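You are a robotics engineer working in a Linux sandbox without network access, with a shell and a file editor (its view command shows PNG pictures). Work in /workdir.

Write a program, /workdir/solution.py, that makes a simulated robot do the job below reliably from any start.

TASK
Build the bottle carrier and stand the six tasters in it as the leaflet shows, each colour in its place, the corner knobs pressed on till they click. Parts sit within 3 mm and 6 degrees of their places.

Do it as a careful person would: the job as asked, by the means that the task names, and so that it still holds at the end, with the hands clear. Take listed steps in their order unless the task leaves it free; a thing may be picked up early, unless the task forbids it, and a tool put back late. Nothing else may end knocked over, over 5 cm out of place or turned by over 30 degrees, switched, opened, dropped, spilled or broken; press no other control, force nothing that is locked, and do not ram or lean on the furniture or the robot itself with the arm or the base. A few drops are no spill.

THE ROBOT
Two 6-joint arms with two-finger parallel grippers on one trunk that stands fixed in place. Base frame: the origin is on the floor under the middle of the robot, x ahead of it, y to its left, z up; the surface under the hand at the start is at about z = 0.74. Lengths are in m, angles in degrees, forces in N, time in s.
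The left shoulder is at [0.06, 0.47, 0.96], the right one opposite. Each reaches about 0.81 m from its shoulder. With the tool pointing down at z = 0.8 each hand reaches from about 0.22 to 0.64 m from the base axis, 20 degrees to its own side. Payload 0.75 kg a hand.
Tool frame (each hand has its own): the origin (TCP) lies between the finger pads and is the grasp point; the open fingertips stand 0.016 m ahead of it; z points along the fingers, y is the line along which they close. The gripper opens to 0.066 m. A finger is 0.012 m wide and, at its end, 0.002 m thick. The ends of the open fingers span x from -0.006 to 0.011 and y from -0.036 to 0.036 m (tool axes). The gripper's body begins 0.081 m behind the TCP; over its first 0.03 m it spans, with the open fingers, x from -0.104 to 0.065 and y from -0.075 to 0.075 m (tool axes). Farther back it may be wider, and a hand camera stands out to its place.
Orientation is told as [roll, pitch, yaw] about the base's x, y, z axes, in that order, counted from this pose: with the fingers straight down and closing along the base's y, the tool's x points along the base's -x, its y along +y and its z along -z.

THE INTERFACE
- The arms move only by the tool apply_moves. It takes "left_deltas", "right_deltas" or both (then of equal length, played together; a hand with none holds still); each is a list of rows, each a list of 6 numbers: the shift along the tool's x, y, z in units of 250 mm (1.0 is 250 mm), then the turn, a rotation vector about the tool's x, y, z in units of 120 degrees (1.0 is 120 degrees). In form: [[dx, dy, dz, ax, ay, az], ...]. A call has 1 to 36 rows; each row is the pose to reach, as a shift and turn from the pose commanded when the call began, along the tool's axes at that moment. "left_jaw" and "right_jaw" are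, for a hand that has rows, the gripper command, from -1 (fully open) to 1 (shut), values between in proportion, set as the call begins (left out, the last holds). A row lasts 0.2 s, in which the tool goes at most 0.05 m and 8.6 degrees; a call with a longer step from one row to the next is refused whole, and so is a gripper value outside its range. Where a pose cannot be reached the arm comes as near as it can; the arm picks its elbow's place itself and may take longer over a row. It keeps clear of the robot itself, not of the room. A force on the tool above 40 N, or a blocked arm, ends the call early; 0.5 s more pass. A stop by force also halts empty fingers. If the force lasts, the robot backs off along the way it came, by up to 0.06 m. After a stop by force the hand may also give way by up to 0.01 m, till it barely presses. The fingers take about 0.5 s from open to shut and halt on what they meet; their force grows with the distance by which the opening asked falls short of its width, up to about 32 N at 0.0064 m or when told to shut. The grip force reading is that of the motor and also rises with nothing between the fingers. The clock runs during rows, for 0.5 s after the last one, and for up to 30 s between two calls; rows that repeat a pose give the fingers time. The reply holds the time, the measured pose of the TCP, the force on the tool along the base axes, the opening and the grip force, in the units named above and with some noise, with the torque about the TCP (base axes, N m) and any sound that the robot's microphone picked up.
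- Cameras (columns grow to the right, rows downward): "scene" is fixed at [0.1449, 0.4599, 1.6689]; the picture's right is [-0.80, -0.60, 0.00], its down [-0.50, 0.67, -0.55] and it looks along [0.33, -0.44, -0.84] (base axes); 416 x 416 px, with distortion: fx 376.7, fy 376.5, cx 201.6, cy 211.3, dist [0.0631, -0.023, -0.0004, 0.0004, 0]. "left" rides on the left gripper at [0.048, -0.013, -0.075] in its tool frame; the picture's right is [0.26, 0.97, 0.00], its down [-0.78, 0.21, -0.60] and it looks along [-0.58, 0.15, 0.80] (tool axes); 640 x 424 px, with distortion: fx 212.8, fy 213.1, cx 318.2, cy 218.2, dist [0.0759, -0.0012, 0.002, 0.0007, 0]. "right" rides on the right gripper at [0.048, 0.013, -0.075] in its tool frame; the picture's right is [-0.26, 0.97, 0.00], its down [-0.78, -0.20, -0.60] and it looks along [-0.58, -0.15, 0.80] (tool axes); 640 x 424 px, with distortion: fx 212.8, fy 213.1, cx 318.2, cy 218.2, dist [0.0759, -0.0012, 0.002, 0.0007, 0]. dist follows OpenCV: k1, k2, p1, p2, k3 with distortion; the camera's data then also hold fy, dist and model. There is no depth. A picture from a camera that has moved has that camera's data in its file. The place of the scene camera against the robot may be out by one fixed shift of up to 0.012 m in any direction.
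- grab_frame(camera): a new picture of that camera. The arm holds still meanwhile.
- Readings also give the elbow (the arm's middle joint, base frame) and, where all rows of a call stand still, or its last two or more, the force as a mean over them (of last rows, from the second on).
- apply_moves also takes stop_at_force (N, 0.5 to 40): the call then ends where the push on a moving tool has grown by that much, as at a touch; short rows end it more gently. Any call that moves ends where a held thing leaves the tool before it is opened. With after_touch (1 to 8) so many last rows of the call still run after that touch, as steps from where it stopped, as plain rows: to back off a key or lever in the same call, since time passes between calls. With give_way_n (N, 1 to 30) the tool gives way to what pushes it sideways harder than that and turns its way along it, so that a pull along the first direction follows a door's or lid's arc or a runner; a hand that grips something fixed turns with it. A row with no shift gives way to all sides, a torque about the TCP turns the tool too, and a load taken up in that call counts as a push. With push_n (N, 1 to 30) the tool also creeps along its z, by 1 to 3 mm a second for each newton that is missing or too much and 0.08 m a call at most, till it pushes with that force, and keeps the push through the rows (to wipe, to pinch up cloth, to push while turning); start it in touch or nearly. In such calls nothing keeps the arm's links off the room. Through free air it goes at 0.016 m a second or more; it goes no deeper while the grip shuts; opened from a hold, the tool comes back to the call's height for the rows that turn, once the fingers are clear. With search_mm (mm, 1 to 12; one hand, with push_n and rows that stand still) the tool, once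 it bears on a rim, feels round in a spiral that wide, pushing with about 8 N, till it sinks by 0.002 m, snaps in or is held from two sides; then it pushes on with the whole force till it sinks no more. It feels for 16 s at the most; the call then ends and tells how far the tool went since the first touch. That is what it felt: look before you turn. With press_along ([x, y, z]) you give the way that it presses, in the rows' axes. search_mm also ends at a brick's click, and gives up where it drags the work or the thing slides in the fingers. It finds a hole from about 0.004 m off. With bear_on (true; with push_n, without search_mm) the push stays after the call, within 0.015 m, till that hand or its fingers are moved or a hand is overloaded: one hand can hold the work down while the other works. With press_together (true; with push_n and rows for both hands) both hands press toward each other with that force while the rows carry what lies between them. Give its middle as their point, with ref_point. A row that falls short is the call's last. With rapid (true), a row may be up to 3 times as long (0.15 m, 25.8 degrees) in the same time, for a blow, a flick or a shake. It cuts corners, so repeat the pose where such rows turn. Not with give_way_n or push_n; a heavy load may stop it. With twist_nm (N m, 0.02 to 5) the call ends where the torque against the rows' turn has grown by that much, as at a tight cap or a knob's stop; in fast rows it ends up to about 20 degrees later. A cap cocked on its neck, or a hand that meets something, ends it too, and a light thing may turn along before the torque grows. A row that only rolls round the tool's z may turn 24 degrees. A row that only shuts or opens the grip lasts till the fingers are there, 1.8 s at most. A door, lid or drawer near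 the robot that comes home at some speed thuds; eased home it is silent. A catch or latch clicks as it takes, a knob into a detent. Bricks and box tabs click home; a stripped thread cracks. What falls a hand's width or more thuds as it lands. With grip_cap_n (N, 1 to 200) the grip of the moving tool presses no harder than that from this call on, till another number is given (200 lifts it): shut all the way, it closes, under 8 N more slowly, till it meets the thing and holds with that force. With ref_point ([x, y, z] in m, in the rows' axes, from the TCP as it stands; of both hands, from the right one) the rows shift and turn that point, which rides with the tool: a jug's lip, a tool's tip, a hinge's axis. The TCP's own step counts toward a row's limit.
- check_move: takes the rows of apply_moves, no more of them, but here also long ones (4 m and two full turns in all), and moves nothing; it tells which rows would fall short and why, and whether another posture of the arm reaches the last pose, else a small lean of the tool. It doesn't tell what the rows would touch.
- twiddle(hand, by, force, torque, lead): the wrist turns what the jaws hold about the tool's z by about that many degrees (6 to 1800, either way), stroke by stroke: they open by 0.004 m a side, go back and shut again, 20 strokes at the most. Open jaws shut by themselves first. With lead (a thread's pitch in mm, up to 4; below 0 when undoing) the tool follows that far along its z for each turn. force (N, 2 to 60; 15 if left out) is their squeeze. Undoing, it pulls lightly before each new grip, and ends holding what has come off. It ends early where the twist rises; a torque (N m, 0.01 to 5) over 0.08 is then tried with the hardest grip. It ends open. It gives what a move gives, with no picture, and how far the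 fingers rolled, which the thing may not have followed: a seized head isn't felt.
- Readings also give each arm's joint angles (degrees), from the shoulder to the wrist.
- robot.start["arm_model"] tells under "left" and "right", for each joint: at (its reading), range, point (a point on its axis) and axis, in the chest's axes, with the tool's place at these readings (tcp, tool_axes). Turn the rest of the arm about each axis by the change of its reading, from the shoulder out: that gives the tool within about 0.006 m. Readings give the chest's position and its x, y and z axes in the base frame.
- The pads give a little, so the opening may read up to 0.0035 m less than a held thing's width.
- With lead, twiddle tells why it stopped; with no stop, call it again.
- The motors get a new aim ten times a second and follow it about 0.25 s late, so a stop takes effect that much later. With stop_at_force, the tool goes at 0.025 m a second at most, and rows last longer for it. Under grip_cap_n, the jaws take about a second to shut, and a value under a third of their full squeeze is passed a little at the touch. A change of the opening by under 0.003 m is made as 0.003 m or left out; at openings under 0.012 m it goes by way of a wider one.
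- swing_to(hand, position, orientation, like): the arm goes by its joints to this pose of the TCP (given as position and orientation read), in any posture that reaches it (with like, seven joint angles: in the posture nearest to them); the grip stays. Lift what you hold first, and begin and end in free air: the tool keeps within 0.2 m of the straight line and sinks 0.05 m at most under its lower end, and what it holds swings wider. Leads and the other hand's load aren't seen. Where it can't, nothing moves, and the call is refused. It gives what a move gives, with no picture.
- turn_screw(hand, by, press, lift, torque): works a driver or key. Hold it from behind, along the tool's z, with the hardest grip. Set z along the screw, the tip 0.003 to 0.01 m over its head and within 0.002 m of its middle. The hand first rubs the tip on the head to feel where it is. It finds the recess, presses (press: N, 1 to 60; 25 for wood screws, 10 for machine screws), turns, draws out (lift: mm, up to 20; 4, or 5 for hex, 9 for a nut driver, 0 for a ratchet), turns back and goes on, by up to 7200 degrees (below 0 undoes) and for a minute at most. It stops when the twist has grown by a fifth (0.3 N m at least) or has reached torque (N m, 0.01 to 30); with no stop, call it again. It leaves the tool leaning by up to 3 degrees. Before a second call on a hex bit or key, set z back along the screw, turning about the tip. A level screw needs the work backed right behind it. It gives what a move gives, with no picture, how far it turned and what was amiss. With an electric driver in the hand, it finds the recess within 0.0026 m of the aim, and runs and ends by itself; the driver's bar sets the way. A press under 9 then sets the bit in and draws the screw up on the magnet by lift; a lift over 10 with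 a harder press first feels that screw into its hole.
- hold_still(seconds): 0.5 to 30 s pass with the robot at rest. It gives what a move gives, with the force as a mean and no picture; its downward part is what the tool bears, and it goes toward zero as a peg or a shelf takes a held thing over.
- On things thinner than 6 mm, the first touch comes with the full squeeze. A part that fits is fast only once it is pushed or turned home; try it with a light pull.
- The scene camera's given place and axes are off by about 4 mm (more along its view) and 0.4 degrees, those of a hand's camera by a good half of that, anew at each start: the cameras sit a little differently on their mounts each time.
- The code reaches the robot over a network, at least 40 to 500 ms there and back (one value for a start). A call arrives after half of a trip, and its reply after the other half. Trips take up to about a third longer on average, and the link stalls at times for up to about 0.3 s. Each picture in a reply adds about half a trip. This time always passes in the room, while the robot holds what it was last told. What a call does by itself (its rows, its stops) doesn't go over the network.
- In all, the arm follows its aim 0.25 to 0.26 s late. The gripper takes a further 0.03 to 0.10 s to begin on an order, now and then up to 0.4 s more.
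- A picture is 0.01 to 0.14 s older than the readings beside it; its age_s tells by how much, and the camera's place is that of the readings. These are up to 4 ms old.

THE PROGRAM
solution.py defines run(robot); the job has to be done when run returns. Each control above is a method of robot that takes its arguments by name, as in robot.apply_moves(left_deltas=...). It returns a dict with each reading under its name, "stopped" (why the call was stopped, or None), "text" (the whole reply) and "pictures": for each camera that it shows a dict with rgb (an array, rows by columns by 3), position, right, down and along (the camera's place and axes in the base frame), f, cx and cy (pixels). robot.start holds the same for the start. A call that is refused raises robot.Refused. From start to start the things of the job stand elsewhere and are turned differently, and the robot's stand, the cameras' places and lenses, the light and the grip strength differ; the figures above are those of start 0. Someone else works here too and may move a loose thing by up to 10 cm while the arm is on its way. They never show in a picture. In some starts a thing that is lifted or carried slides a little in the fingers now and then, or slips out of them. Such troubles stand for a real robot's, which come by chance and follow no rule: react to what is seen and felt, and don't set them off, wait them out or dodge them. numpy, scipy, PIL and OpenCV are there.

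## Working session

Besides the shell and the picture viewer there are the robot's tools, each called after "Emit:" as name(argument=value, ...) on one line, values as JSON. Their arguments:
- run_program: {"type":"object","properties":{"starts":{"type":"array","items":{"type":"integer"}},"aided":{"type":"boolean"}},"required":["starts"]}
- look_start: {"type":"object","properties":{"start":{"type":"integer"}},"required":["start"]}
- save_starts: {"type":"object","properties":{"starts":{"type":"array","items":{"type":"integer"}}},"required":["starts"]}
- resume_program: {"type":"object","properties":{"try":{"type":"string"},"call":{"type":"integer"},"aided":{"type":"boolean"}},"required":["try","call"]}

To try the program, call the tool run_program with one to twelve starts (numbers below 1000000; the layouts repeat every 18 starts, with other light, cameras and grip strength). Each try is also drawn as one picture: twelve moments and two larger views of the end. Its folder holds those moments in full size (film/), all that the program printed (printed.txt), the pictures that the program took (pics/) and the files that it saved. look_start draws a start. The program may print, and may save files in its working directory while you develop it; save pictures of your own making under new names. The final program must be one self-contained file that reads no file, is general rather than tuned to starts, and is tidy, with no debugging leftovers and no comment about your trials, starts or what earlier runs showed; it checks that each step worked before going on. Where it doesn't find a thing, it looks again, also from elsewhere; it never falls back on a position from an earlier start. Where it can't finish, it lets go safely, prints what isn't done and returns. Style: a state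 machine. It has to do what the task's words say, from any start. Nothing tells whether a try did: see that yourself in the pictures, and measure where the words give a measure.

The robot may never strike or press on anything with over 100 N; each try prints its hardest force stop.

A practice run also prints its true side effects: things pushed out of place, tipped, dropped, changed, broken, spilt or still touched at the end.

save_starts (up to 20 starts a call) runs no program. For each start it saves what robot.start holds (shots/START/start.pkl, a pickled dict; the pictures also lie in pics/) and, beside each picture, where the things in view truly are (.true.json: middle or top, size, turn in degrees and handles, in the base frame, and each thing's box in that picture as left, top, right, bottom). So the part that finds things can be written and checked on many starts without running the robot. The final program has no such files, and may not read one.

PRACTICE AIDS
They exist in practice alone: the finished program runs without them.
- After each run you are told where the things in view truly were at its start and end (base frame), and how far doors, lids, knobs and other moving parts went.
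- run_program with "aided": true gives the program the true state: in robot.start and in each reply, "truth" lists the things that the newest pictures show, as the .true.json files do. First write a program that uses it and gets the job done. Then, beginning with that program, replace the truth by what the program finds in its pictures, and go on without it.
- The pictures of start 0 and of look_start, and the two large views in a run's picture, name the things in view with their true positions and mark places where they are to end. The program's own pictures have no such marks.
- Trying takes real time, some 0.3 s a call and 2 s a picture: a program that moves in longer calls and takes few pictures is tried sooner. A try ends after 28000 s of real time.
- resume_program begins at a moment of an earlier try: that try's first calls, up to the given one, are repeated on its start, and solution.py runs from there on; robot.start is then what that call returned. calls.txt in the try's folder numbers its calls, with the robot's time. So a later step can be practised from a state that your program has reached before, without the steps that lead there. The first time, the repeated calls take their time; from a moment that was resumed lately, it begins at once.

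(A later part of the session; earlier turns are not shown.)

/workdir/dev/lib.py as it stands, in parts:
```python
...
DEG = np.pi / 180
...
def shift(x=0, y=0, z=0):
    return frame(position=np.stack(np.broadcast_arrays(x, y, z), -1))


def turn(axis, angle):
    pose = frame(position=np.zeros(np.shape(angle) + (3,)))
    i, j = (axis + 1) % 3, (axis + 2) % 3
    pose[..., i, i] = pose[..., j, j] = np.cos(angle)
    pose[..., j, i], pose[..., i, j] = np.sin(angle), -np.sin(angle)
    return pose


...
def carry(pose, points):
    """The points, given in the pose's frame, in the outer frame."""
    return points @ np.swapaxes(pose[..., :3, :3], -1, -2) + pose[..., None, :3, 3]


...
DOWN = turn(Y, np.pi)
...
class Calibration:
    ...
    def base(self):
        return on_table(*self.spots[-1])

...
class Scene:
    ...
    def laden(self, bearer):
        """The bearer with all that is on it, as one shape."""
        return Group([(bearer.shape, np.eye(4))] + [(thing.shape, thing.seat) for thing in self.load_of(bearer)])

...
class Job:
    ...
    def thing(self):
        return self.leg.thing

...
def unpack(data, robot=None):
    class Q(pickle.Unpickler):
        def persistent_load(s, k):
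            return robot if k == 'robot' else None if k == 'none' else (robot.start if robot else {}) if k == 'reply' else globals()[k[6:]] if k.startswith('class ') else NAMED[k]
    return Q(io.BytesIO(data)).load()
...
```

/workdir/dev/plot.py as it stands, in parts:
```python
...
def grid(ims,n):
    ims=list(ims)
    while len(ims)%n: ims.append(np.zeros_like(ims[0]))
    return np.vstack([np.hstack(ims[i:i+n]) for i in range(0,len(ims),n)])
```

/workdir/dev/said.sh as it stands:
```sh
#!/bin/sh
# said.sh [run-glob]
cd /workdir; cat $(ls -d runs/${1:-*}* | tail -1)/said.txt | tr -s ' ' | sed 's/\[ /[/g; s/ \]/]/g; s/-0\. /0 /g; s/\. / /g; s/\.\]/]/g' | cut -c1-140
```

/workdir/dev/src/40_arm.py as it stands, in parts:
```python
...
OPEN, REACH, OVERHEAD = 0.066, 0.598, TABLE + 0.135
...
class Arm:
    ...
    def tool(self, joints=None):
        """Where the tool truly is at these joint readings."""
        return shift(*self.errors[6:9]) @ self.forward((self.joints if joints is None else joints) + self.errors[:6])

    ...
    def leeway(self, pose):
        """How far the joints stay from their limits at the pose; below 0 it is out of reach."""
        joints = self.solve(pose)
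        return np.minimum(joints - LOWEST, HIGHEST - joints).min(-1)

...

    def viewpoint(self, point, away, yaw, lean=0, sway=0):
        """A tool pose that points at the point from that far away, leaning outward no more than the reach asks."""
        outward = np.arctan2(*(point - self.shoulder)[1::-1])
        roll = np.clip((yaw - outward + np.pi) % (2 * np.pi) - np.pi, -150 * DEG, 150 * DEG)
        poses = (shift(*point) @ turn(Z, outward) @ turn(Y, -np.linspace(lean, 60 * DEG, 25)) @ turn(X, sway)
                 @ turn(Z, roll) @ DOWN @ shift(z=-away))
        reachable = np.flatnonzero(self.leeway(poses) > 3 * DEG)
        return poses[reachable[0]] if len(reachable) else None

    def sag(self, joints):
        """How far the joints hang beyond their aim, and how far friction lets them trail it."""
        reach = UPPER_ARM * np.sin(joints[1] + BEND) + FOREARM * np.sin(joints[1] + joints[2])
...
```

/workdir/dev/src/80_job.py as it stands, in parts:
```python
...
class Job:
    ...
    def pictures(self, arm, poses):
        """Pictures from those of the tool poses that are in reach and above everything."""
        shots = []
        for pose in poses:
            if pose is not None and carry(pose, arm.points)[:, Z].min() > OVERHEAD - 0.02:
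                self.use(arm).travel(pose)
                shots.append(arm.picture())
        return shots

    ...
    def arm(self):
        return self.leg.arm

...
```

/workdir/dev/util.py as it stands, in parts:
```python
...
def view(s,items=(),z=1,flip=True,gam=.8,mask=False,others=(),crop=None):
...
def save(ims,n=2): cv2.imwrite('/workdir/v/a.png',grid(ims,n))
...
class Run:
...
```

Emit:
run_program(starts=[0,1,2,5], aided=true)

```text
start 0: the program ran to its end; ended at 1333 s after 485 calls; force stops 0; side effects: none; picture: runs/029_start0/film.png
truly, at the start (base frame, m): carrier base middle [0.419, 0.043, 0.782], turned 22.0 degrees; side slat middle [0.332, 0.337, 0.765], turned -90.0 degrees; side slat middle [0.368, 0.337, 0.765], turned -90.0 degrees; side slat middle [0.404, 0.337, 0.765], turned -90.0 degrees; side slat middle [0.44, 0.337, 0.765], turned -90.0 degrees; long divider middle [0.476, 0.337, 0.772], turned -90.0 degrees; short divider middle [0.512, 0.336, 0.772], turned -90.0 degrees; short divider middle [0.548, 0.336, 0.772], turned -90.0 degrees; end board middle [0.584, 0.336, 0.78], turned -90.0 degrees; end board middle [0.62, 0.336, 0.78], turned -90.0 degrees; berry taster bottle middle [0.625, -0.239, 0.788], turned 167.0 degrees; ginger taster bottle middle [0.465, -0.302, 0.798], turned 130.0 degrees; lime taster bottle middle [0.544, -0.379, 0.798], turned 40.0 degrees; lime taster bottle middle [0.425, -0.23, 0.798], turned -108.0 degrees; ginger taster bottle middle [0.621, -0.387, 0.788], turned -149.0 degrees; berry taster bottle middle [0.286, -0.166, 0.788], turned 64.0 degrees
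truly, at the end (base frame, m): carrier base middle [0.36, 0.045, 0.782], turned 1.0 degrees; side slat middle [0.359, 0.099, 0.769], turned 1.0 degrees; side slat middle [0.361, -0.009, 0.769], turned 1.0 degrees; side slat middle [0.359, 0.1, 0.799], turned 1.0 degrees; side slat middle [0.361, -0.009, 0.799], turned 1.0 degrees; long divider middle [0.361, 0.046, 0.776], turned 1.0 degrees; short divider middle [0.387, 0.046, 0.776], turned -89.0 degrees; short divider middle [0.549, 0.337, 0.772], turned -90.0 degrees; end board middle [0.279, 0.044, 0.784], turned 91.0 degrees; end board middle [0.441, 0.046, 0.784], turned -89.0 degrees; berry taster bottle middle [0.625, -0.239, 0.788], turned 167.0 degrees; ginger taster bottle middle [0.465, -0.302, 0.798], turned 130.0 degrees; lime taster bottle middle [0.544, -0.379, 0.798], turned 40.0 degrees; lime taster bottle middle [0.425, -0.23, 0.798], turned -108.0 degrees; ginger taster bottle middle [0.621, -0.387, 0.788], turned -149.0 degrees; berry taster bottle middle [0.286, -0.166, 0.788], turned 64.0 degrees
check: the base isn't where it was
check: the base isn't where it was
check: the base isn't where it was
check: the base isn't where it was

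start 1: the program ran to its end; ended at 1360 s after 459 calls; force stops 0; side effects: none; picture: runs/029_start1/film.png
truly, at the start (base frame, m): carrier base middle [0.396, 0.096, 0.782], turned 20.0 degrees; side slat middle [0.313, 0.336, 0.765], turned -78.0 degrees; side slat middle [0.348, 0.343, 0.765], turned -78.0 degrees; side slat middle [0.383, 0.351, 0.765], turned -78.0 degrees; side slat middle [0.419, 0.358, 0.765], turned -78.0 degrees; long divider middle [0.454, 0.365, 0.772], turned -78.0 degrees; short divider middle [0.489, 0.373, 0.772], turned -78.0 degrees; short divider middle [0.524, 0.38, 0.772], turned -78.0 degrees; end board middle [0.56, 0.387, 0.78], turned -78.0 degrees; end board middle [0.595, 0.395, 0.78], turned -78.0 degrees; berry taster bottle middle [0.497, -0.108, 0.798], turned 0.0 degrees; ginger taster bottle middle [0.308, -0.264, 0.788], turned -125.0 degrees; lime taster bottle middle [0.568, -0.29, 0.798], turned 174.0 degrees; lime taster bottle middle [0.423, -0.142, 0.798], turned -147.0 degrees; ginger taster bottle middle [0.66, -0.122, 0.762], turned 90.0 degrees; berry taster bottle middle [0.29, -0.091, 0.788], turned -156.0 degrees
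truly, at the end (base frame, m): carrier base middle [0.36, 0.05, 0.782], turned 5.0 degrees; side slat middle [0.355, 0.104, 0.769], turned 5.0 degrees; side slat middle [0.365, -0.004, 0.769], turned 5.0 degrees; side slat middle [0.355, 0.104, 0.799], turned 5.0 degrees; side slat middle [0.365, -0.004, 0.799], turned 6.0 degrees; long divider middle [0.36, 0.05, 0.776], turned 5.0 degrees; short divider middle [0.334, 0.047, 0.776], turned 95.0 degrees; short divider middle [0.525, 0.38, 0.772], turned -78.0 degrees; end board middle [0.28, 0.042, 0.784], turned -85.0 degrees; end board middle [0.44, 0.058, 0.784], turned 95.0 degrees; berry taster bottle middle [0.497, -0.108, 0.798], turned 0.0 degrees; ginger taster bottle middle [0.308, -0.264, 0.788], turned -125.0 degrees; lime taster bottle middle [0.568, -0.29, 0.798], turned 174.0 degrees; lime taster bottle middle [0.423, -0.142, 0.798], turned -147.0 degrees; ginger taster bottle middle [0.66, -0.122, 0.762], turned 90.0 degrees; berry taster bottle middle [0.29, -0.091, 0.788], turned -156.0 degrees
check: the base isn't where it was
check: the base isn't where it was
check: the base isn't where it was
check: the base isn't where it was

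start 2: the program ran to its end; ended at 1148 s after 492 calls; force stops 0; side effects: carrier slat1 is still touched; carrier slat0 does not stay where it was left; picture: runs/029_start2/film.png
truly, at the start (base frame, m): carrier base middle [0.48, 0.04, 0.782], turned 159.0 degrees; side slat middle [0.3, 0.293, 0.765], turned -90.0 degrees; side slat middle [0.336, 0.293, 0.765], turned -90.0 degrees; side slat middle [0.372, 0.293, 0.765], turned -90.0 degrees; side slat middle [0.408, 0.293, 0.765], turned -90.0 degrees; long divider middle [0.444, 0.293, 0.772], turned -90.0 degrees; short divider middle [0.48, 0.293, 0.772], turned -90.0 degrees; short divider middle [0.516, 0.293, 0.772], turned -90.0 degrees; end board middle [0.552, 0.293, 0.78], turned -90.0 degrees; end board middle [0.588, 0.293, 0.78], turned -90.0 degrees; berry taster bottle middle [0.363, -0.409, 0.798], turned -154.0 degrees; ginger taster bottle middle [0.621, -0.429, 0.788], turned -2.0 degrees; lime taster bottle middle [0.441, -0.277, 0.798], turned 67.0 degrees; ginger taster bottle middle [0.606, -0.222, 0.788], turned -112.0 degrees; berry taster bottle middle [0.285, -0.421, 0.788], turned 76.0 degrees; corner knob middle [0.3, -0.212, 0.748], turned 25.0 degrees
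truly, at the end (base frame, m): carrier base middle [0.368, 0.038, 0.785], turned -176.0 degrees; side slat middle [0.365, 0.092, 0.775], turned 4.0 degrees; side slat middle [0.372, -0.016, 0.789], turned 4.0 degrees; side slat middle [0.373, 0.293, 0.765], turned -90.0 degrees; side slat middle [0.409, 0.293, 0.765], turned -90.0 degrees; long divider middle [0.445, 0.293, 0.772], turned -90.0 degrees; short divider middle [0.481, 0.293, 0.772], turned -90.0 degrees; short divider middle [0.518, 0.293, 0.772], turned -90.0 degrees; end board middle [0.288, 0.033, 0.787], turned 94.0 degrees; end board middle [0.449, 0.043, 0.787], turned 94.0 degrees; berry taster bottle middle [0.363, -0.409, 0.798], turned -154.0 degrees; ginger taster bottle middle [0.621, -0.429, 0.788], turned -2.0 degrees; lime taster bottle middle [0.506, -0.387, 0.798], turned -80.0 degrees; lime taster bottle middle [0.441, -0.277, 0.798], turned 67.0 degrees; ginger taster bottle middle [0.606, -0.222, 0.788], turned -112.0 degrees; berry taster bottle middle [0.285, -0.421, 0.788], turned 76.0 degrees
check: the base isn't where it was
take_stock: some parts don't show
check: the base isn't where it was
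lower: the base isn't where it was

start 5: the program ran to its end; ended at 1203 s after 485 calls; force stops 0; side effects: carrier long is still touched; picture: runs/029_start5/film.png
truly, at the start (base frame, m): carrier base middle [0.488, 0.016, 0.782], turned -114.0 degrees; side slat middle [0.35, 0.259, 0.765], turned -88.0 degrees; side slat middle [0.386, 0.26, 0.765], turned -88.0 degrees; side slat middle [0.422, 0.261, 0.765], turned -88.0 degrees; side slat middle [0.458, 0.262, 0.765], turned -88.0 degrees; long divider middle [0.494, 0.263, 0.772], turned -88.0 degrees; short divider middle [0.53, 0.264, 0.772], turned -88.0 degrees; short divider middle [0.566, 0.265, 0.772], turned -88.0 degrees; end board middle [0.602, 0.266, 0.78], turned -88.0 degrees; end board middle [0.638, 0.267, 0.78], turned -88.0 degrees; berry taster bottle middle [0.617, -0.152, 0.798], turned -162.0 degrees; ginger taster bottle middle [0.573, -0.342, 0.798], turned -93.0 degrees; lime taster bottle middle [0.657, -0.256, 0.788], turned 25.0 degrees; lime taster bottle middle [0.335, -0.195, 0.788], turned 43.0 degrees; ginger taster bottle middle [0.533, -0.149, 0.798], turned 118.0 degrees; berry taster bottle middle [0.678, -0.353, 0.788], turned 104.0 degrees
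truly, at the end (base frame, m): carrier base middle [0.411, 0.079, 0.782], turned -172.0 degrees; side slat middle [0.404, 0.132, 0.769], turned 8.0 degrees; side slat middle [0.419, 0.025, 0.769], turned 8.0 degrees; side slat middle [0.404, 0.133, 0.799], turned 8.0 degrees; side slat middle [0.419, 0.025, 0.799], turned 8.0 degrees; long divider middle [0.413, 0.079, 0.776], turned 8.0 degrees; short divider middle [0.521, 0.264, 0.772], turned -88.0 degrees; short divider middle [0.557, 0.265, 0.772], turned -88.0 degrees; end board middle [0.332, 0.069, 0.784], turned -82.0 degrees; end board middle [0.492, 0.089, 0.784], turned -82.0 degrees; berry taster bottle middle [0.617, -0.152, 0.798], turned -162.0 degrees; ginger taster bottle middle [0.573, -0.342, 0.798], turned -93.0 degrees; lime taster bottle middle [0.657, -0.256, 0.788], turned 25.0 degrees; lime taster bottle middle [0.335, -0.195, 0.788], turned 43.0 degrees; ginger taster bottle middle [0.533, -0.149, 0.798], turned 118.0 degrees; berry taster bottle middle [0.678, -0.353, 0.788], turned 104.0 degrees
calibrate: the base doesn't show
check: the base isn't where it was
check: the base isn't where it was
lower: the base isn't where it was
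```

```bash
cd /workdir; dev/said.sh 029_start0 | sed -n '1,45p'; echo ......; grep -B4 TROUBLE runs/029_start0/said.txt | tr -s ' ' | cut -c1-150 | head -30; cat > dev/v1.py <<'E'
from util import *
ims=[]
for st in (0,2):
  R=Run(29,st); L=open(R.d+'/said.txt').read().split('\n')
  for k,l in enumerate(L):
    if l.startswith('TROUBLE check') and len(ims)<(4 if st==0 else 6):
        call=int([m for m in L[:k] if m.startswith('[')][-1][1:].split()[0]); m=[m for m in R.log['marks'] if m[0]==call and m[1]=='check'][0]; J=unpack(m[3])[0]; S=J.scene
        for i in (m[2],m[2]+1): ims.append(view(R[i],[(S.laden(S.base),S.base.pose)]))
save(ims,2)
E
cd dev; python v1.py
```

```text
[0 start pic0]
[2 survey pic0]
[37 calibrate pic17]
[64 take_stock pic29]
[64 choose pic29]
[64 place_base pic29]
[100 place_base pic42]
[100 choose pic42]
[100 pick end board l pic42]
 find_again pic42 1.00 70 [-0.5 0.2 -0.6 -0.4 0.3 -0.3]
 find_again pic43 0.86 178 [0.2 0.1 -0.4 0.5 0 -0.1]
[110 bring end board l pic44]
[112 inspect end board l pic44]
 pic44 n113 [23.7 1.7 82 -0.3 -0.2 0.2] B0.95 [0.3 0.2 -0] H0.97 F -0.6 T dz2 t0
[113 aim end board l pic45]
 pic45 n122 [-3.5 -2.5 74.6 -0.8 1.5 -0.2] B0.95 [-0.5 -0.3 0] H0.96 F -1.3 T dz2 t2
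[122 dip end board l pic46]
 pic46 n124 [0.4 0.1 51.1 0.4 -0.8 0.3] B0.92 [-0.3 0.6 -0.6] H0.93 F 0.2 T dz2 t1
[124 lower end board l pic47]
 pic47 n126 [0.9 0.5 -1.7 0.2 -0.1 -0.4] B0.82 [0.1 -0.3 0.2] H0.72 F -1.0 T dz3 t0
[127 check end board l pic48]
 find_again pic49 0.97 222 [1.1 0.2 0 0 -0.6 0.6]
[133 choose end board l pic50]
[133 pick end board l pic50]
 find_again pic50 0.76 103 [0.5 0.4 -1.2 0 0 0.1]
 find_again pic51 0.96 230 [-0.1 -0.5 -0.3 -0.1 0.1 0.2]
[145 bring end board l pic52]
[146 inspect end board l pic52]
 pic52 n147 [20.8 -0.3 80.5 0.1 0.3 -0.3] B0.93 [0.1 1 0.1] H0.85 F 0.4 T dz3 t1
[147 aim end board l pic53]
 pic53 n153 [-2.7 -2.2 74.8 -0.6 1.6 0.1] B0.94 [0.1 -0.1 -0.1] H0.96 F -1.2 T dz1 t2
[153 dip end board l pic54]
 pic54 n155 [-0.4 0.5 53.1 0.6 0.1 -0.2] B0.90 [-0.2 0.8 0.4] H0.92 F -1.0 T dz1 t1
[155 lower end board l pic55]
 pic55 n157 [-0.4 -0.3 -0.9 -0.2 0.1 -0.1] B0.89 [-0.5 0.1 0.1] H0.68 F -0.9 T dz1 t0
[158 check end board l pic56]
 find_again pic57 0.97 208 [-0.7 -0.3 -0.2 -0.2 0.5 -0.5]
[164 choose end board l pic58]
[164 pick slat l pic58]
 find_again pic58 0.91 113 [-0.1 -0.3 2 0.1 -0.4 -0.2]
 find_again pic59 0.87 252 [-0.1 0 -0.5 0 -0.1 0.1]
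[175 bring slat l pic60]
[176 inspect slat l pic60]
 pic60 n177 [21.4 0.7 82.6 0.2 0.2 -0.1] B0.87 [0.4 0.3 -0.1] H0.88 F -1.2 T dz1 t0
[177 aim slat l pic61]
......
 pic63 n195 [ 0. 0.3 54.1 0.1 0.3 -0.3] B0.93 [-0.8 1.4 0.1] H0.87 F 0.3 T dz1 t1
[195 lower slat l pic64]
 pic64 n197 [-0.3 -0.2 -0.3 0.2 -0.1 -0.2] B0.81 [ 0.1 -0.1 0. ] H0.69 F 0.4 T dz1 t0
[198 check slat l pic65]
TROUBLE check the base isn't where it was
--
 pic89 n267 [ 0.5 -0.2 2. 0. 0.2 0. ] B0.75 [-0.6 0.2 -0.2] H0.56 F 1.5 T dz-1 t1
 pic90 n269 [ 0.8 -0.1 5.8 0.4 0.2 0.3] B0.78 [-0.4 -0. -0. ] H0.67 F -1.0 T dz1 t1
 pic91 n271 [ 1.1 -0. 0.8 -0.1 -2.6 -0. ] B0.76 [ 0.1 -0.1 0.2] H0.77 [-0. 0.9 -2.5] F -0.7 T dz-1 t0
[272 check slat l pic92]
TROUBLE check the base isn't where it was
--
 pic135 n412 [-0.7 1.3 51.5 0.6 0.5 0.3] B0.72 [-0.1 0.1 -0. ] H0.80 F -0.1 T dz2 t1
[412 lower long divider l pic136]
 pic136 n414 [ 1.6 0.1 0.4 -0.1 -0.1 0.1] B0.63 [-0.2 -0.1 -0.2] H0.69 F -0.2 T dz1 t1
[415 check long divider l pic137]
TROUBLE check the base isn't where it was
--
 pic160 n480 [-1.3 -2.3 50.7 -0.5 1.1 0. ] B0.70 [-0.3 -0.2 -0.1] H0.65 F 0.3 T dz3 t1
[480 lower short divider l pic161]
 pic161 n482 [-0.6 0.9 -0.6 0.4 0.2 0.5] B0.56 [ 0.7 0.1 -0.2] H0.55 F -1.4 T dz3 t0
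[483 check short divider l pic162]
TROUBLE check the base isn't where it was
```

View /workdir/v/a.png

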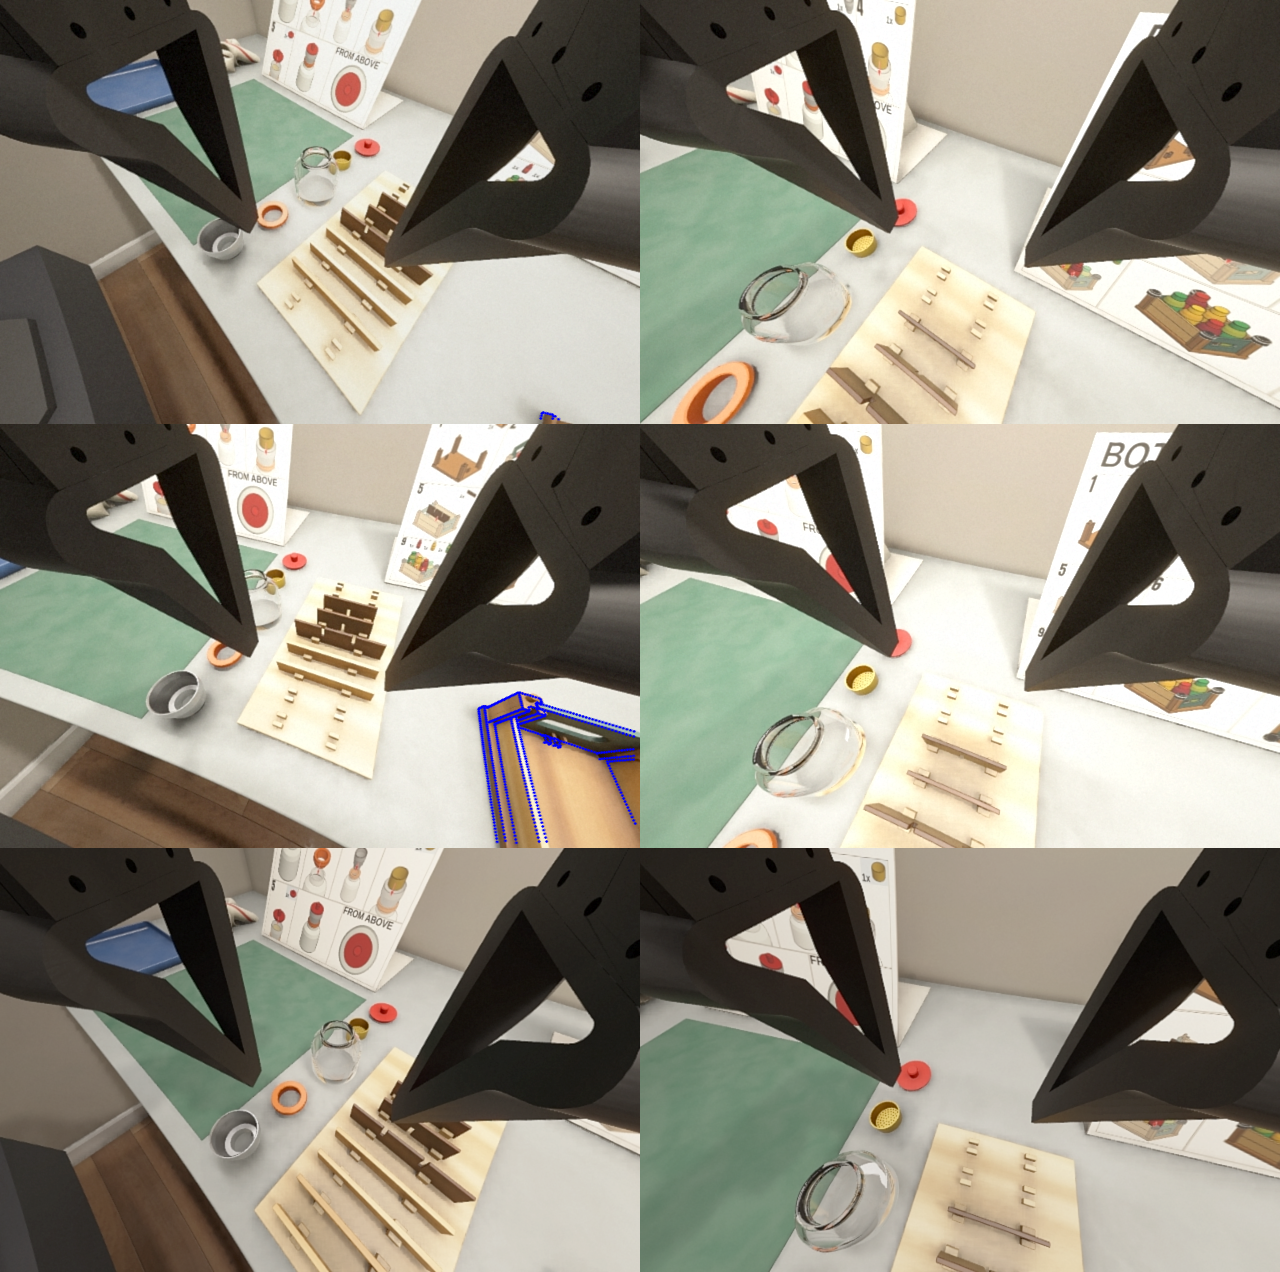

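```bash
cd /workdir; python - <<'E'
p='dev/src/40_arm.py'; s=open(p).read()
a=s.index("    def viewpoint"); b=s.index("    def sag")
s=s[:a]+'''    def viewpoint(self, point, away, yaw, lean=0, sway=0):
        """A tool pose above everything that points at the point; no farther away or more aslant than it has to be."""
        outward = np.arctan2(*(point - self.shoulder)[1::-1])
        roll = np.clip((yaw - outward + np.pi) % (2 * np.pi) - np.pi, -150 * DEG, 150 * DEG)
        leans, aways = (grid.ravel() for grid in np.meshgrid(np.linspace(lean, 60 * DEG, 25), away + np.arange(12) / 100))
        poses = (shift(*point) @ turn(Z, outward) @ turn(Y, -leans) @ turn(X, sway) @ turn(Z, roll) @ DOWN
                 @ shift(z=-aways))
        able = (self.leeway(poses) > 3 * DEG) & (carry(poses, self.points)[..., Z].min(-1) > OVERHEAD - 0.01)
        return poses[able.argmax()] if able.any() else None

'''+s[b:]
open(p,'w').write(s)
p='dev/src/80_job.py'; s=open(p).read()
s=s.replace('''        """Pictures from those of the tool poses that are in reach and above everything."""
''','').replace("if pose is not None and carry(pose, arm.points)[:, Z].min() > OVERHEAD - 0.02:","if pose is not None:")
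open(p,'w').write(s)
E
dev/said.sh 029_start2 | tail -42; echo; dev/said.sh 029_start5 | tail -14
```

```text
 pic123 n380 [2.8 -2.9 72.2 -1.5 -0.6 0.1] B0.94 [0 0.6 -0] H0.93 F -2.3 T dz1 t1
[380 dip slat l pic124]
 pic124 n382 [1.2 0.7 56.7 0.1 1.4 0.1] B0.92 [-0.3 0 -0.1] H0.90 [-0.4 -0.7 1.4] F 1.7 T dz1 t1
[383 inspect slat l pic125]
 pic125 n386 [21.4 1.1 85 0.1 -0.7 0.1] B0.84 [0.3 0.1 -0.1] H0.92 F -0.8 T dz1 t1
[386 aim slat l pic126]
 pic126 n390 [1.9 -2.1 73 -1.3 -0.6 0.1] B0.93 [-0.1 -0.1 0.2] H0.94 F -1.0 T dz1 t2
[390 dip slat l pic127]
 pic127 n392 [1 0.4 56 0.1 0.4 -0.3] B0.90 [-0.7 1.8 0.3] H0.91 F 1.2 T dz1 t0
[392 lower slat l pic128]
 pic128 n395 [1.7 -0.4 0.6 0 -0.3 -0.1] B0.95 [-0.5 -0.4 0] H0.76 F 1.3 T dz1 t0
[396 check slat l pic129]
TROUBLE check the base isn't where it was
[398 recover slat l pic129]
[404 survey slat l pic129]
[439 take_stock slat l pic146]
[444 choose slat l pic148]
[444 pick slat l pic148]
 find_again pic148 0.90 131 [0.1 0.3 0.2 -0.2 -0.1 -0.1]
 find_again pic149 0.85 260 [0 -0.5 -0.5 0.1 0 -0.1]
[453 bring slat l pic150]
[454 inspect slat l pic150]
 pic150 n455 [23.5 1 82.1 0.4 -2 0.3] B0.84 [-0.4 0.1 -0.1] H0.81 [1.6 0.3 -2.1] F -1.2 T dz1 t1
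[455 aim slat l pic151]
 pic151 n462 [0.8 -1.2 67.5 -0.6 -0.2 0.2] B0.84 [0.3 -0.1 -0.1] H0.70 F -0.7 T dz1 t2
[462 dip slat l pic152]
 pic152 n464 [-0.2 1.6 57.3 0.5 3.3 -0.3] B0.79 [-0.3 0.7 0.3] H0.75 [2 0 3] F -0.1 T dz1 t3
[465 inspect slat l pic153]
 pic153 n468 [21.2 0.2 87.4 -0.3 -0.3 0.3] B0.82 [0.5 -0.3 0] H0.80 F -2.0 T dz1 t1
[468 aim slat l pic154]
 pic154 n474 [1.4 -3.1 70.1 -1.2 -0.5 0.1] B0.82 [-0.3 0.2 -0.1] H0.72 F -3.2 T dz1 t2
 pic155 n479 [1.5 -2.2 68.1 -0.9 -0.4 0.2] B0.80 [-0.2 0 -0.1] H0.74 F -1.0 T dz0 t2
[479 dip slat l pic156]
 pic156 n481 [0.3 0.1 58.4 0.1 0.2 0.3] B0.83 [0.1 0 0.1] H0.81 F 2.4 T dz0 t2
[482 inspect slat l pic157]
 pic157 n485 [22.3 1.3 88.3 -0.2 1.2 0.3] B0.82 [0 -0.3 0] H0.86 F -0.5 T dz1 t2
[485 aim slat l pic158]
 pic158 n487 [1.4 -1.6 67.8 -0.6 -0.3 -0.1] B0.83 [-0.3 0.3 -0] H0.77 F -2.5 T dz1 t1
[487 dip slat l pic159]
 pic159 n489 [0.7 0.1 56.3 0.2 0.2 -0] B0.81 [0 0 0] H0.83 F 3.2 T dz-1 t4
[489 lower slat l pic160]
TROUBLE lower the base isn't where it was

 find_again pic154 0.95 361 [-0.5 1.2 1.9 0.5 0.3 -0.1]
[466 choose slat l pic155]
[466 pick long divider l pic155]
 find_again pic155 0.71 159 [0.2 -1.1 -0.1 0.1 0.1 0.1]
 find_again pic156 0.79 399 [-0.1 0.1 0 0.2 0 0]
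[475 bring long divider l pic157]
[476 inspect long divider l pic157]
 pic157 n477 [22.9 0.6 82.7 0.1 -0.8 -0.3] B0.72 [-0.4 -0.3 0.3] H0.96 F -1.5 T dz-1 t0
[477 aim long divider l pic158]
 pic158 n480 [1.5 -1.6 68.2 -1 -0.4 -0] B0.68 [-0.1 0.1 0] H0.84 F -2.5 T dz0 t1
[480 dip long divider l pic159]
 pic159 n482 [-0.9 2.8 53 0.6 0.6 -0.2] B0.61 [0.2 0.3 0.1] H0.75 F -0.6 T dz-0 t2
[482 lower long divider l pic160]
TROUBLE lower the base isn't where it was
```

```bash
cd /workdir; dev/said.sh 029_start2 | sed -n '7,200p' | grep -v '^\[' | grep -v find_again | head -50;  cat > dev/v1.py <<'E'
from util import *
ims=[]
for st,I in ((2,(153,158,159,160)),(5,(159,160))):
  R=Run(29,st)
  for i in I:
    J=unpack(R.log['obs'][min(i,max(R.log['obs']))])[0] if 0 else unpack(R.log['obs'][min(i,max(R.log['obs']))]); S=J.scene; s=R[i]
    ims.append(view(s,[(S.laden(S.base),S.base.pose),(J.thing.shape,s.tool@J.in_hand)],flip=False))
save(ims,2)
E
cd dev; python v1.py
```

```text
 pic44 n112 [20.7 0.1 82.1 0 0.1 0.3] B0.95 [0.2 -0.3 -0.1] H0.95 F 0.1 T dz1 t0
 pic45 n117 [-3.6 -2.1 74.6 -0.7 1.5 -0] B0.93 [-0.3 0 0.1] H0.94 F -0.7 T dz0 t1
 pic46 n119 [0.6 0.3 51.3 0.3 -0.8 0.4] B0.89 [-0.5 0.6 -0.4] H0.92 F -0.4 T dz0 t1
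 pic47 n122 [0 -0.5 -0.5 0.1 0.1 -0.3] B0.76 [-0.3 -0.7 0.2] H0.73 F 1.4 T dz0 t0
 pic52 n143 [23.6 2.6 79.1 0.7 -0.4 -0.4] B0.92 [-0.1 0.7 0.2] H0.98 F -2.6 T dz1 t1
 pic53 n155 [-2.3 -2.9 73.9 -0.9 1.3 0.1] B0.97 [-0.4 0.3 -0.1] H0.98 F -0.7 T dz0 t1
 pic54 n157 [1 0.1 60.2 0.1 -0.4 -0.1] B0.94 [-0.6 -0.2 0.2] H0.98 F -0.9 T dz1 t0
 pic55 n161 [23 -1.4 79.7 -0.4 0.2 0.1] B0.92 [-0.2 0.7 -0] H1.00 F -1.8 T dz2 t0
 pic56 n170 [-2.5 -2.4 75.9 -0.7 1 -0.3] B0.92 [0.1 -0.2 0.2] H0.97 F -2.5 T dz1 t1
 pic57 n172 [-0.5 -1.1 61.2 0.1 0.4 -0.1] B0.90 [0.1 -0.2 -0.1] H1.00 F 4.9 T dz1 t1
 pic58 n176 [23.3 -1.5 82.3 -0.3 -0.1 0.3] B0.91 [0.1 -0.3 -0.1] H1.00 F -0.7 T dz1 t1
 pic59 n179 [-2.9 -2.4 77 -1.1 1.1 -0.2] B0.95 [0 0 -0] H1.00 F -2.2 T dz1 t1
 pic60 n181 [0.9 0.4 51.4 0.7 -0.9 -0.4] B0.95 [-0.4 0.3 0.2] H0.93 F -0.3 T dz0 t1
 pic61 n184 [1.3 -0.3 2.3 0.1 -0.5 0.1] B0.78 [0.4 0.2 -0.1] H0.88 F 1.4 T dz0 t1
 pic62 n186 [1 -0.6 6.8 0.1 0.5 -0] B0.84 [-0.2 0 -0.1] H0.84 F -0.4 T dz-0 t1
 pic63 n189 [-0.6 -1.5 1.5 -0.3 0.8 0.1] B0.80 [0.2 0 -0.1] H0.86 F 4.0 T dz1 t0
TROUBLE check the base isn't where it was
TROUBLE take_stock some parts don't show
 pic104 n296 [23.8 0.7 80.8 -0.1 0.2 0.3] B0.90 [-0.9 0.7 -0.2] H0.88 F -1.5 T dz0 t0
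 pic105 n307 [3.9 -2.7 73.4 -1 -2.3 -0.1] B0.91 [0 -0.2 0.1] H1.00 [1.2 0.3 -1.6] F -2.3 T dz1 t1
 pic106 n310 [23 1.4 83 -0.1 1.7 0.3] B0.93 [-0.1 0.3 -0.1] H0.87 F -0.6 T dz1 t2
 pic107 n313 [1.5 -2.2 69.9 -1 -0.7 -0] B0.81 [0.2 -0.3 0.1] H0.86 F -3.5 T dz1 t1
 pic108 n315 [-0.5 0.7 55.6 0.4 2.7 -0.3] B0.81 [-0.2 0.3 0.1] H0.84 [1.2 -0.2 2.3] F 0.2 T dz0 t4
 pic109 n319 [20 0.6 80.8 -0.1 1.4 0.1] B0.92 [-0.2 0.2 0.1] H0.86 [0 -0.9 1.5] F -1.9 T dz1 t1
 pic110 n323 [0.6 -2.4 71.7 -1.1 -0.6 -0.1] B0.90 [0.7 -0.2 -0] H0.88 F -1.5 T dz0 t1
 pic111 n330 [1.1 -2.7 72.9 -1.4 -0.7 0.1] B0.88 [0.2 -0.4 -0] H0.88 F -1.9 T dz1 t2
 pic112 n338 [2.8 -3.9 74.8 -1.6 -0.9 0] B0.93 [-0.2 0.4 0] H0.89 F -1.5 T dz1 t2
 pic113 n340 [2.4 -3.7 74.8 -1.6 -0.9 -0] B0.94 [0 0 -0] H0.88 F -1.3 T dz1 t2
 pic114 n342 [0.1 -0.3 55.5 0 2.2 -0] B0.83 [-0.3 0.2 0.1] H0.94 [0.7 -0.2 1.8] F 1.7 T dz0 t3
 pic115 n346 [22.5 1.3 83.4 0.1 0.6 0.1] B0.85 [0.2 -0.3 -0.2] H0.90 F -1.6 T dz0 t1
 pic116 n359 [1.7 -2.6 72.4 -1.3 -0.5 0] B0.91 [-0.1 0.1 0.1] H0.92 F -2.2 T dz0 t1
 pic117 n361 [-0.3 1.1 57.1 0.3 0.4 -0.1] B0.90 [0.1 -0.4 -0.1] H0.77 F 2.1 T dz1 t2
 pic118 n365 [19.8 -0.4 83.7 0.2 1.9 0.1] B0.85 [0.2 0.4 -0.1] H0.89 [-0.3 -0.5 1.7] F -0.8 T dz0 t2
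 pic119 n368 [0.7 -3 70.3 -1 -0.3 -0] B0.95 [0.1 -0.1 0.1] H0.91 F -1.7 T dz1 t1
 pic120 n370 [0 -1.4 59.6 -0.3 0.2 -0.2] B0.94 [0 -0.3 0] H0.89 F 5.5 T dz1 t0
 pic121 n374 [22.4 1.7 83.1 -0.2 -0.9 0.3] B0.84 [-0.2 0.4 -0.1] H0.89 F -0.5 T dz1 t0
 pic122 n378 [2.8 -1.4 71.6 -1.3 -0.5 0] B0.92 [0.1 -0.7 0.1] H0.95 F -1.6 T dz-0 t1
 pic123 n380 [2.8 -2.9 72.2 -1.5 -0.6 0.1] B0.94 [0 0.6 -0] H0.93 F -2.3 T dz1 t1
 pic124 n382 [1.2 0.7 56.7 0.1 1.4 0.1] B0.92 [-0.3 0 -0.1] H0.90 [-0.4 -0.7 1.4] F 1.7 T dz1 t1
 pic125 n386 [21.4 1.1 85 0.1 -0.7 0.1] B0.84 [0.3 0.1 -0.1] H0.92 F -0.8 T dz1 t1
 pic126 n390 [1.9 -2.1 73 -1.3 -0.6 0.1] B0.93 [-0.1 -0.1 0.2] H0.94 F -1.0 T dz1 t2
 pic127 n392 [1 0.4 56 0.1 0.4 -0.3] B0.90 [-0.7 1.8 0.3] H0.91 F 1.2 T dz1 t0
 pic128 n395 [1.7 -0.4 0.6 0 -0.3 -0.1] B0.95 [-0.5 -0.4 0] H0.76 F 1.3 T dz1 t0
TROUBLE check the base isn't where it was
 pic150 n455 [23.5 1 82.1 0.4 -2 0.3] B0.84 [-0.4 0.1 -0.1] H0.81 [1.6 0.3 -2.1] F -1.2 T dz1 t1
 pic151 n462 [0.8 -1.2 67.5 -0.6 -0.2 0.2] B0.84 [0.3 -0.1 -0.1] H0.70 F -0.7 T dz1 t2
 pic152 n464 [-0.2 1.6 57.3 0.5 3.3 -0.3] B0.79 [-0.3 0.7 0.3] H0.75 [2 0 3] F -0.1 T dz1 t3
 pic153 n468 [21.2 0.2 87.4 -0.3 -0.3 0.3] B0.82 [0.5 -0.3 0] H0.80 F -2.0 T dz1 t1
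 pic154 n474 [1.4 -3.1 70.1 -1.2 -0.5 0.1] B0.82 [-0.3 0.2 -0.1] H0.72 F -3.2 T dz1 t2
 pic155 n479 [1.5 -2.2 68.1 -0.9 -0.4 0.2] B0.80 [-0.2 0 -0.1] H0.74 F -1.0 T dz0 t2
```

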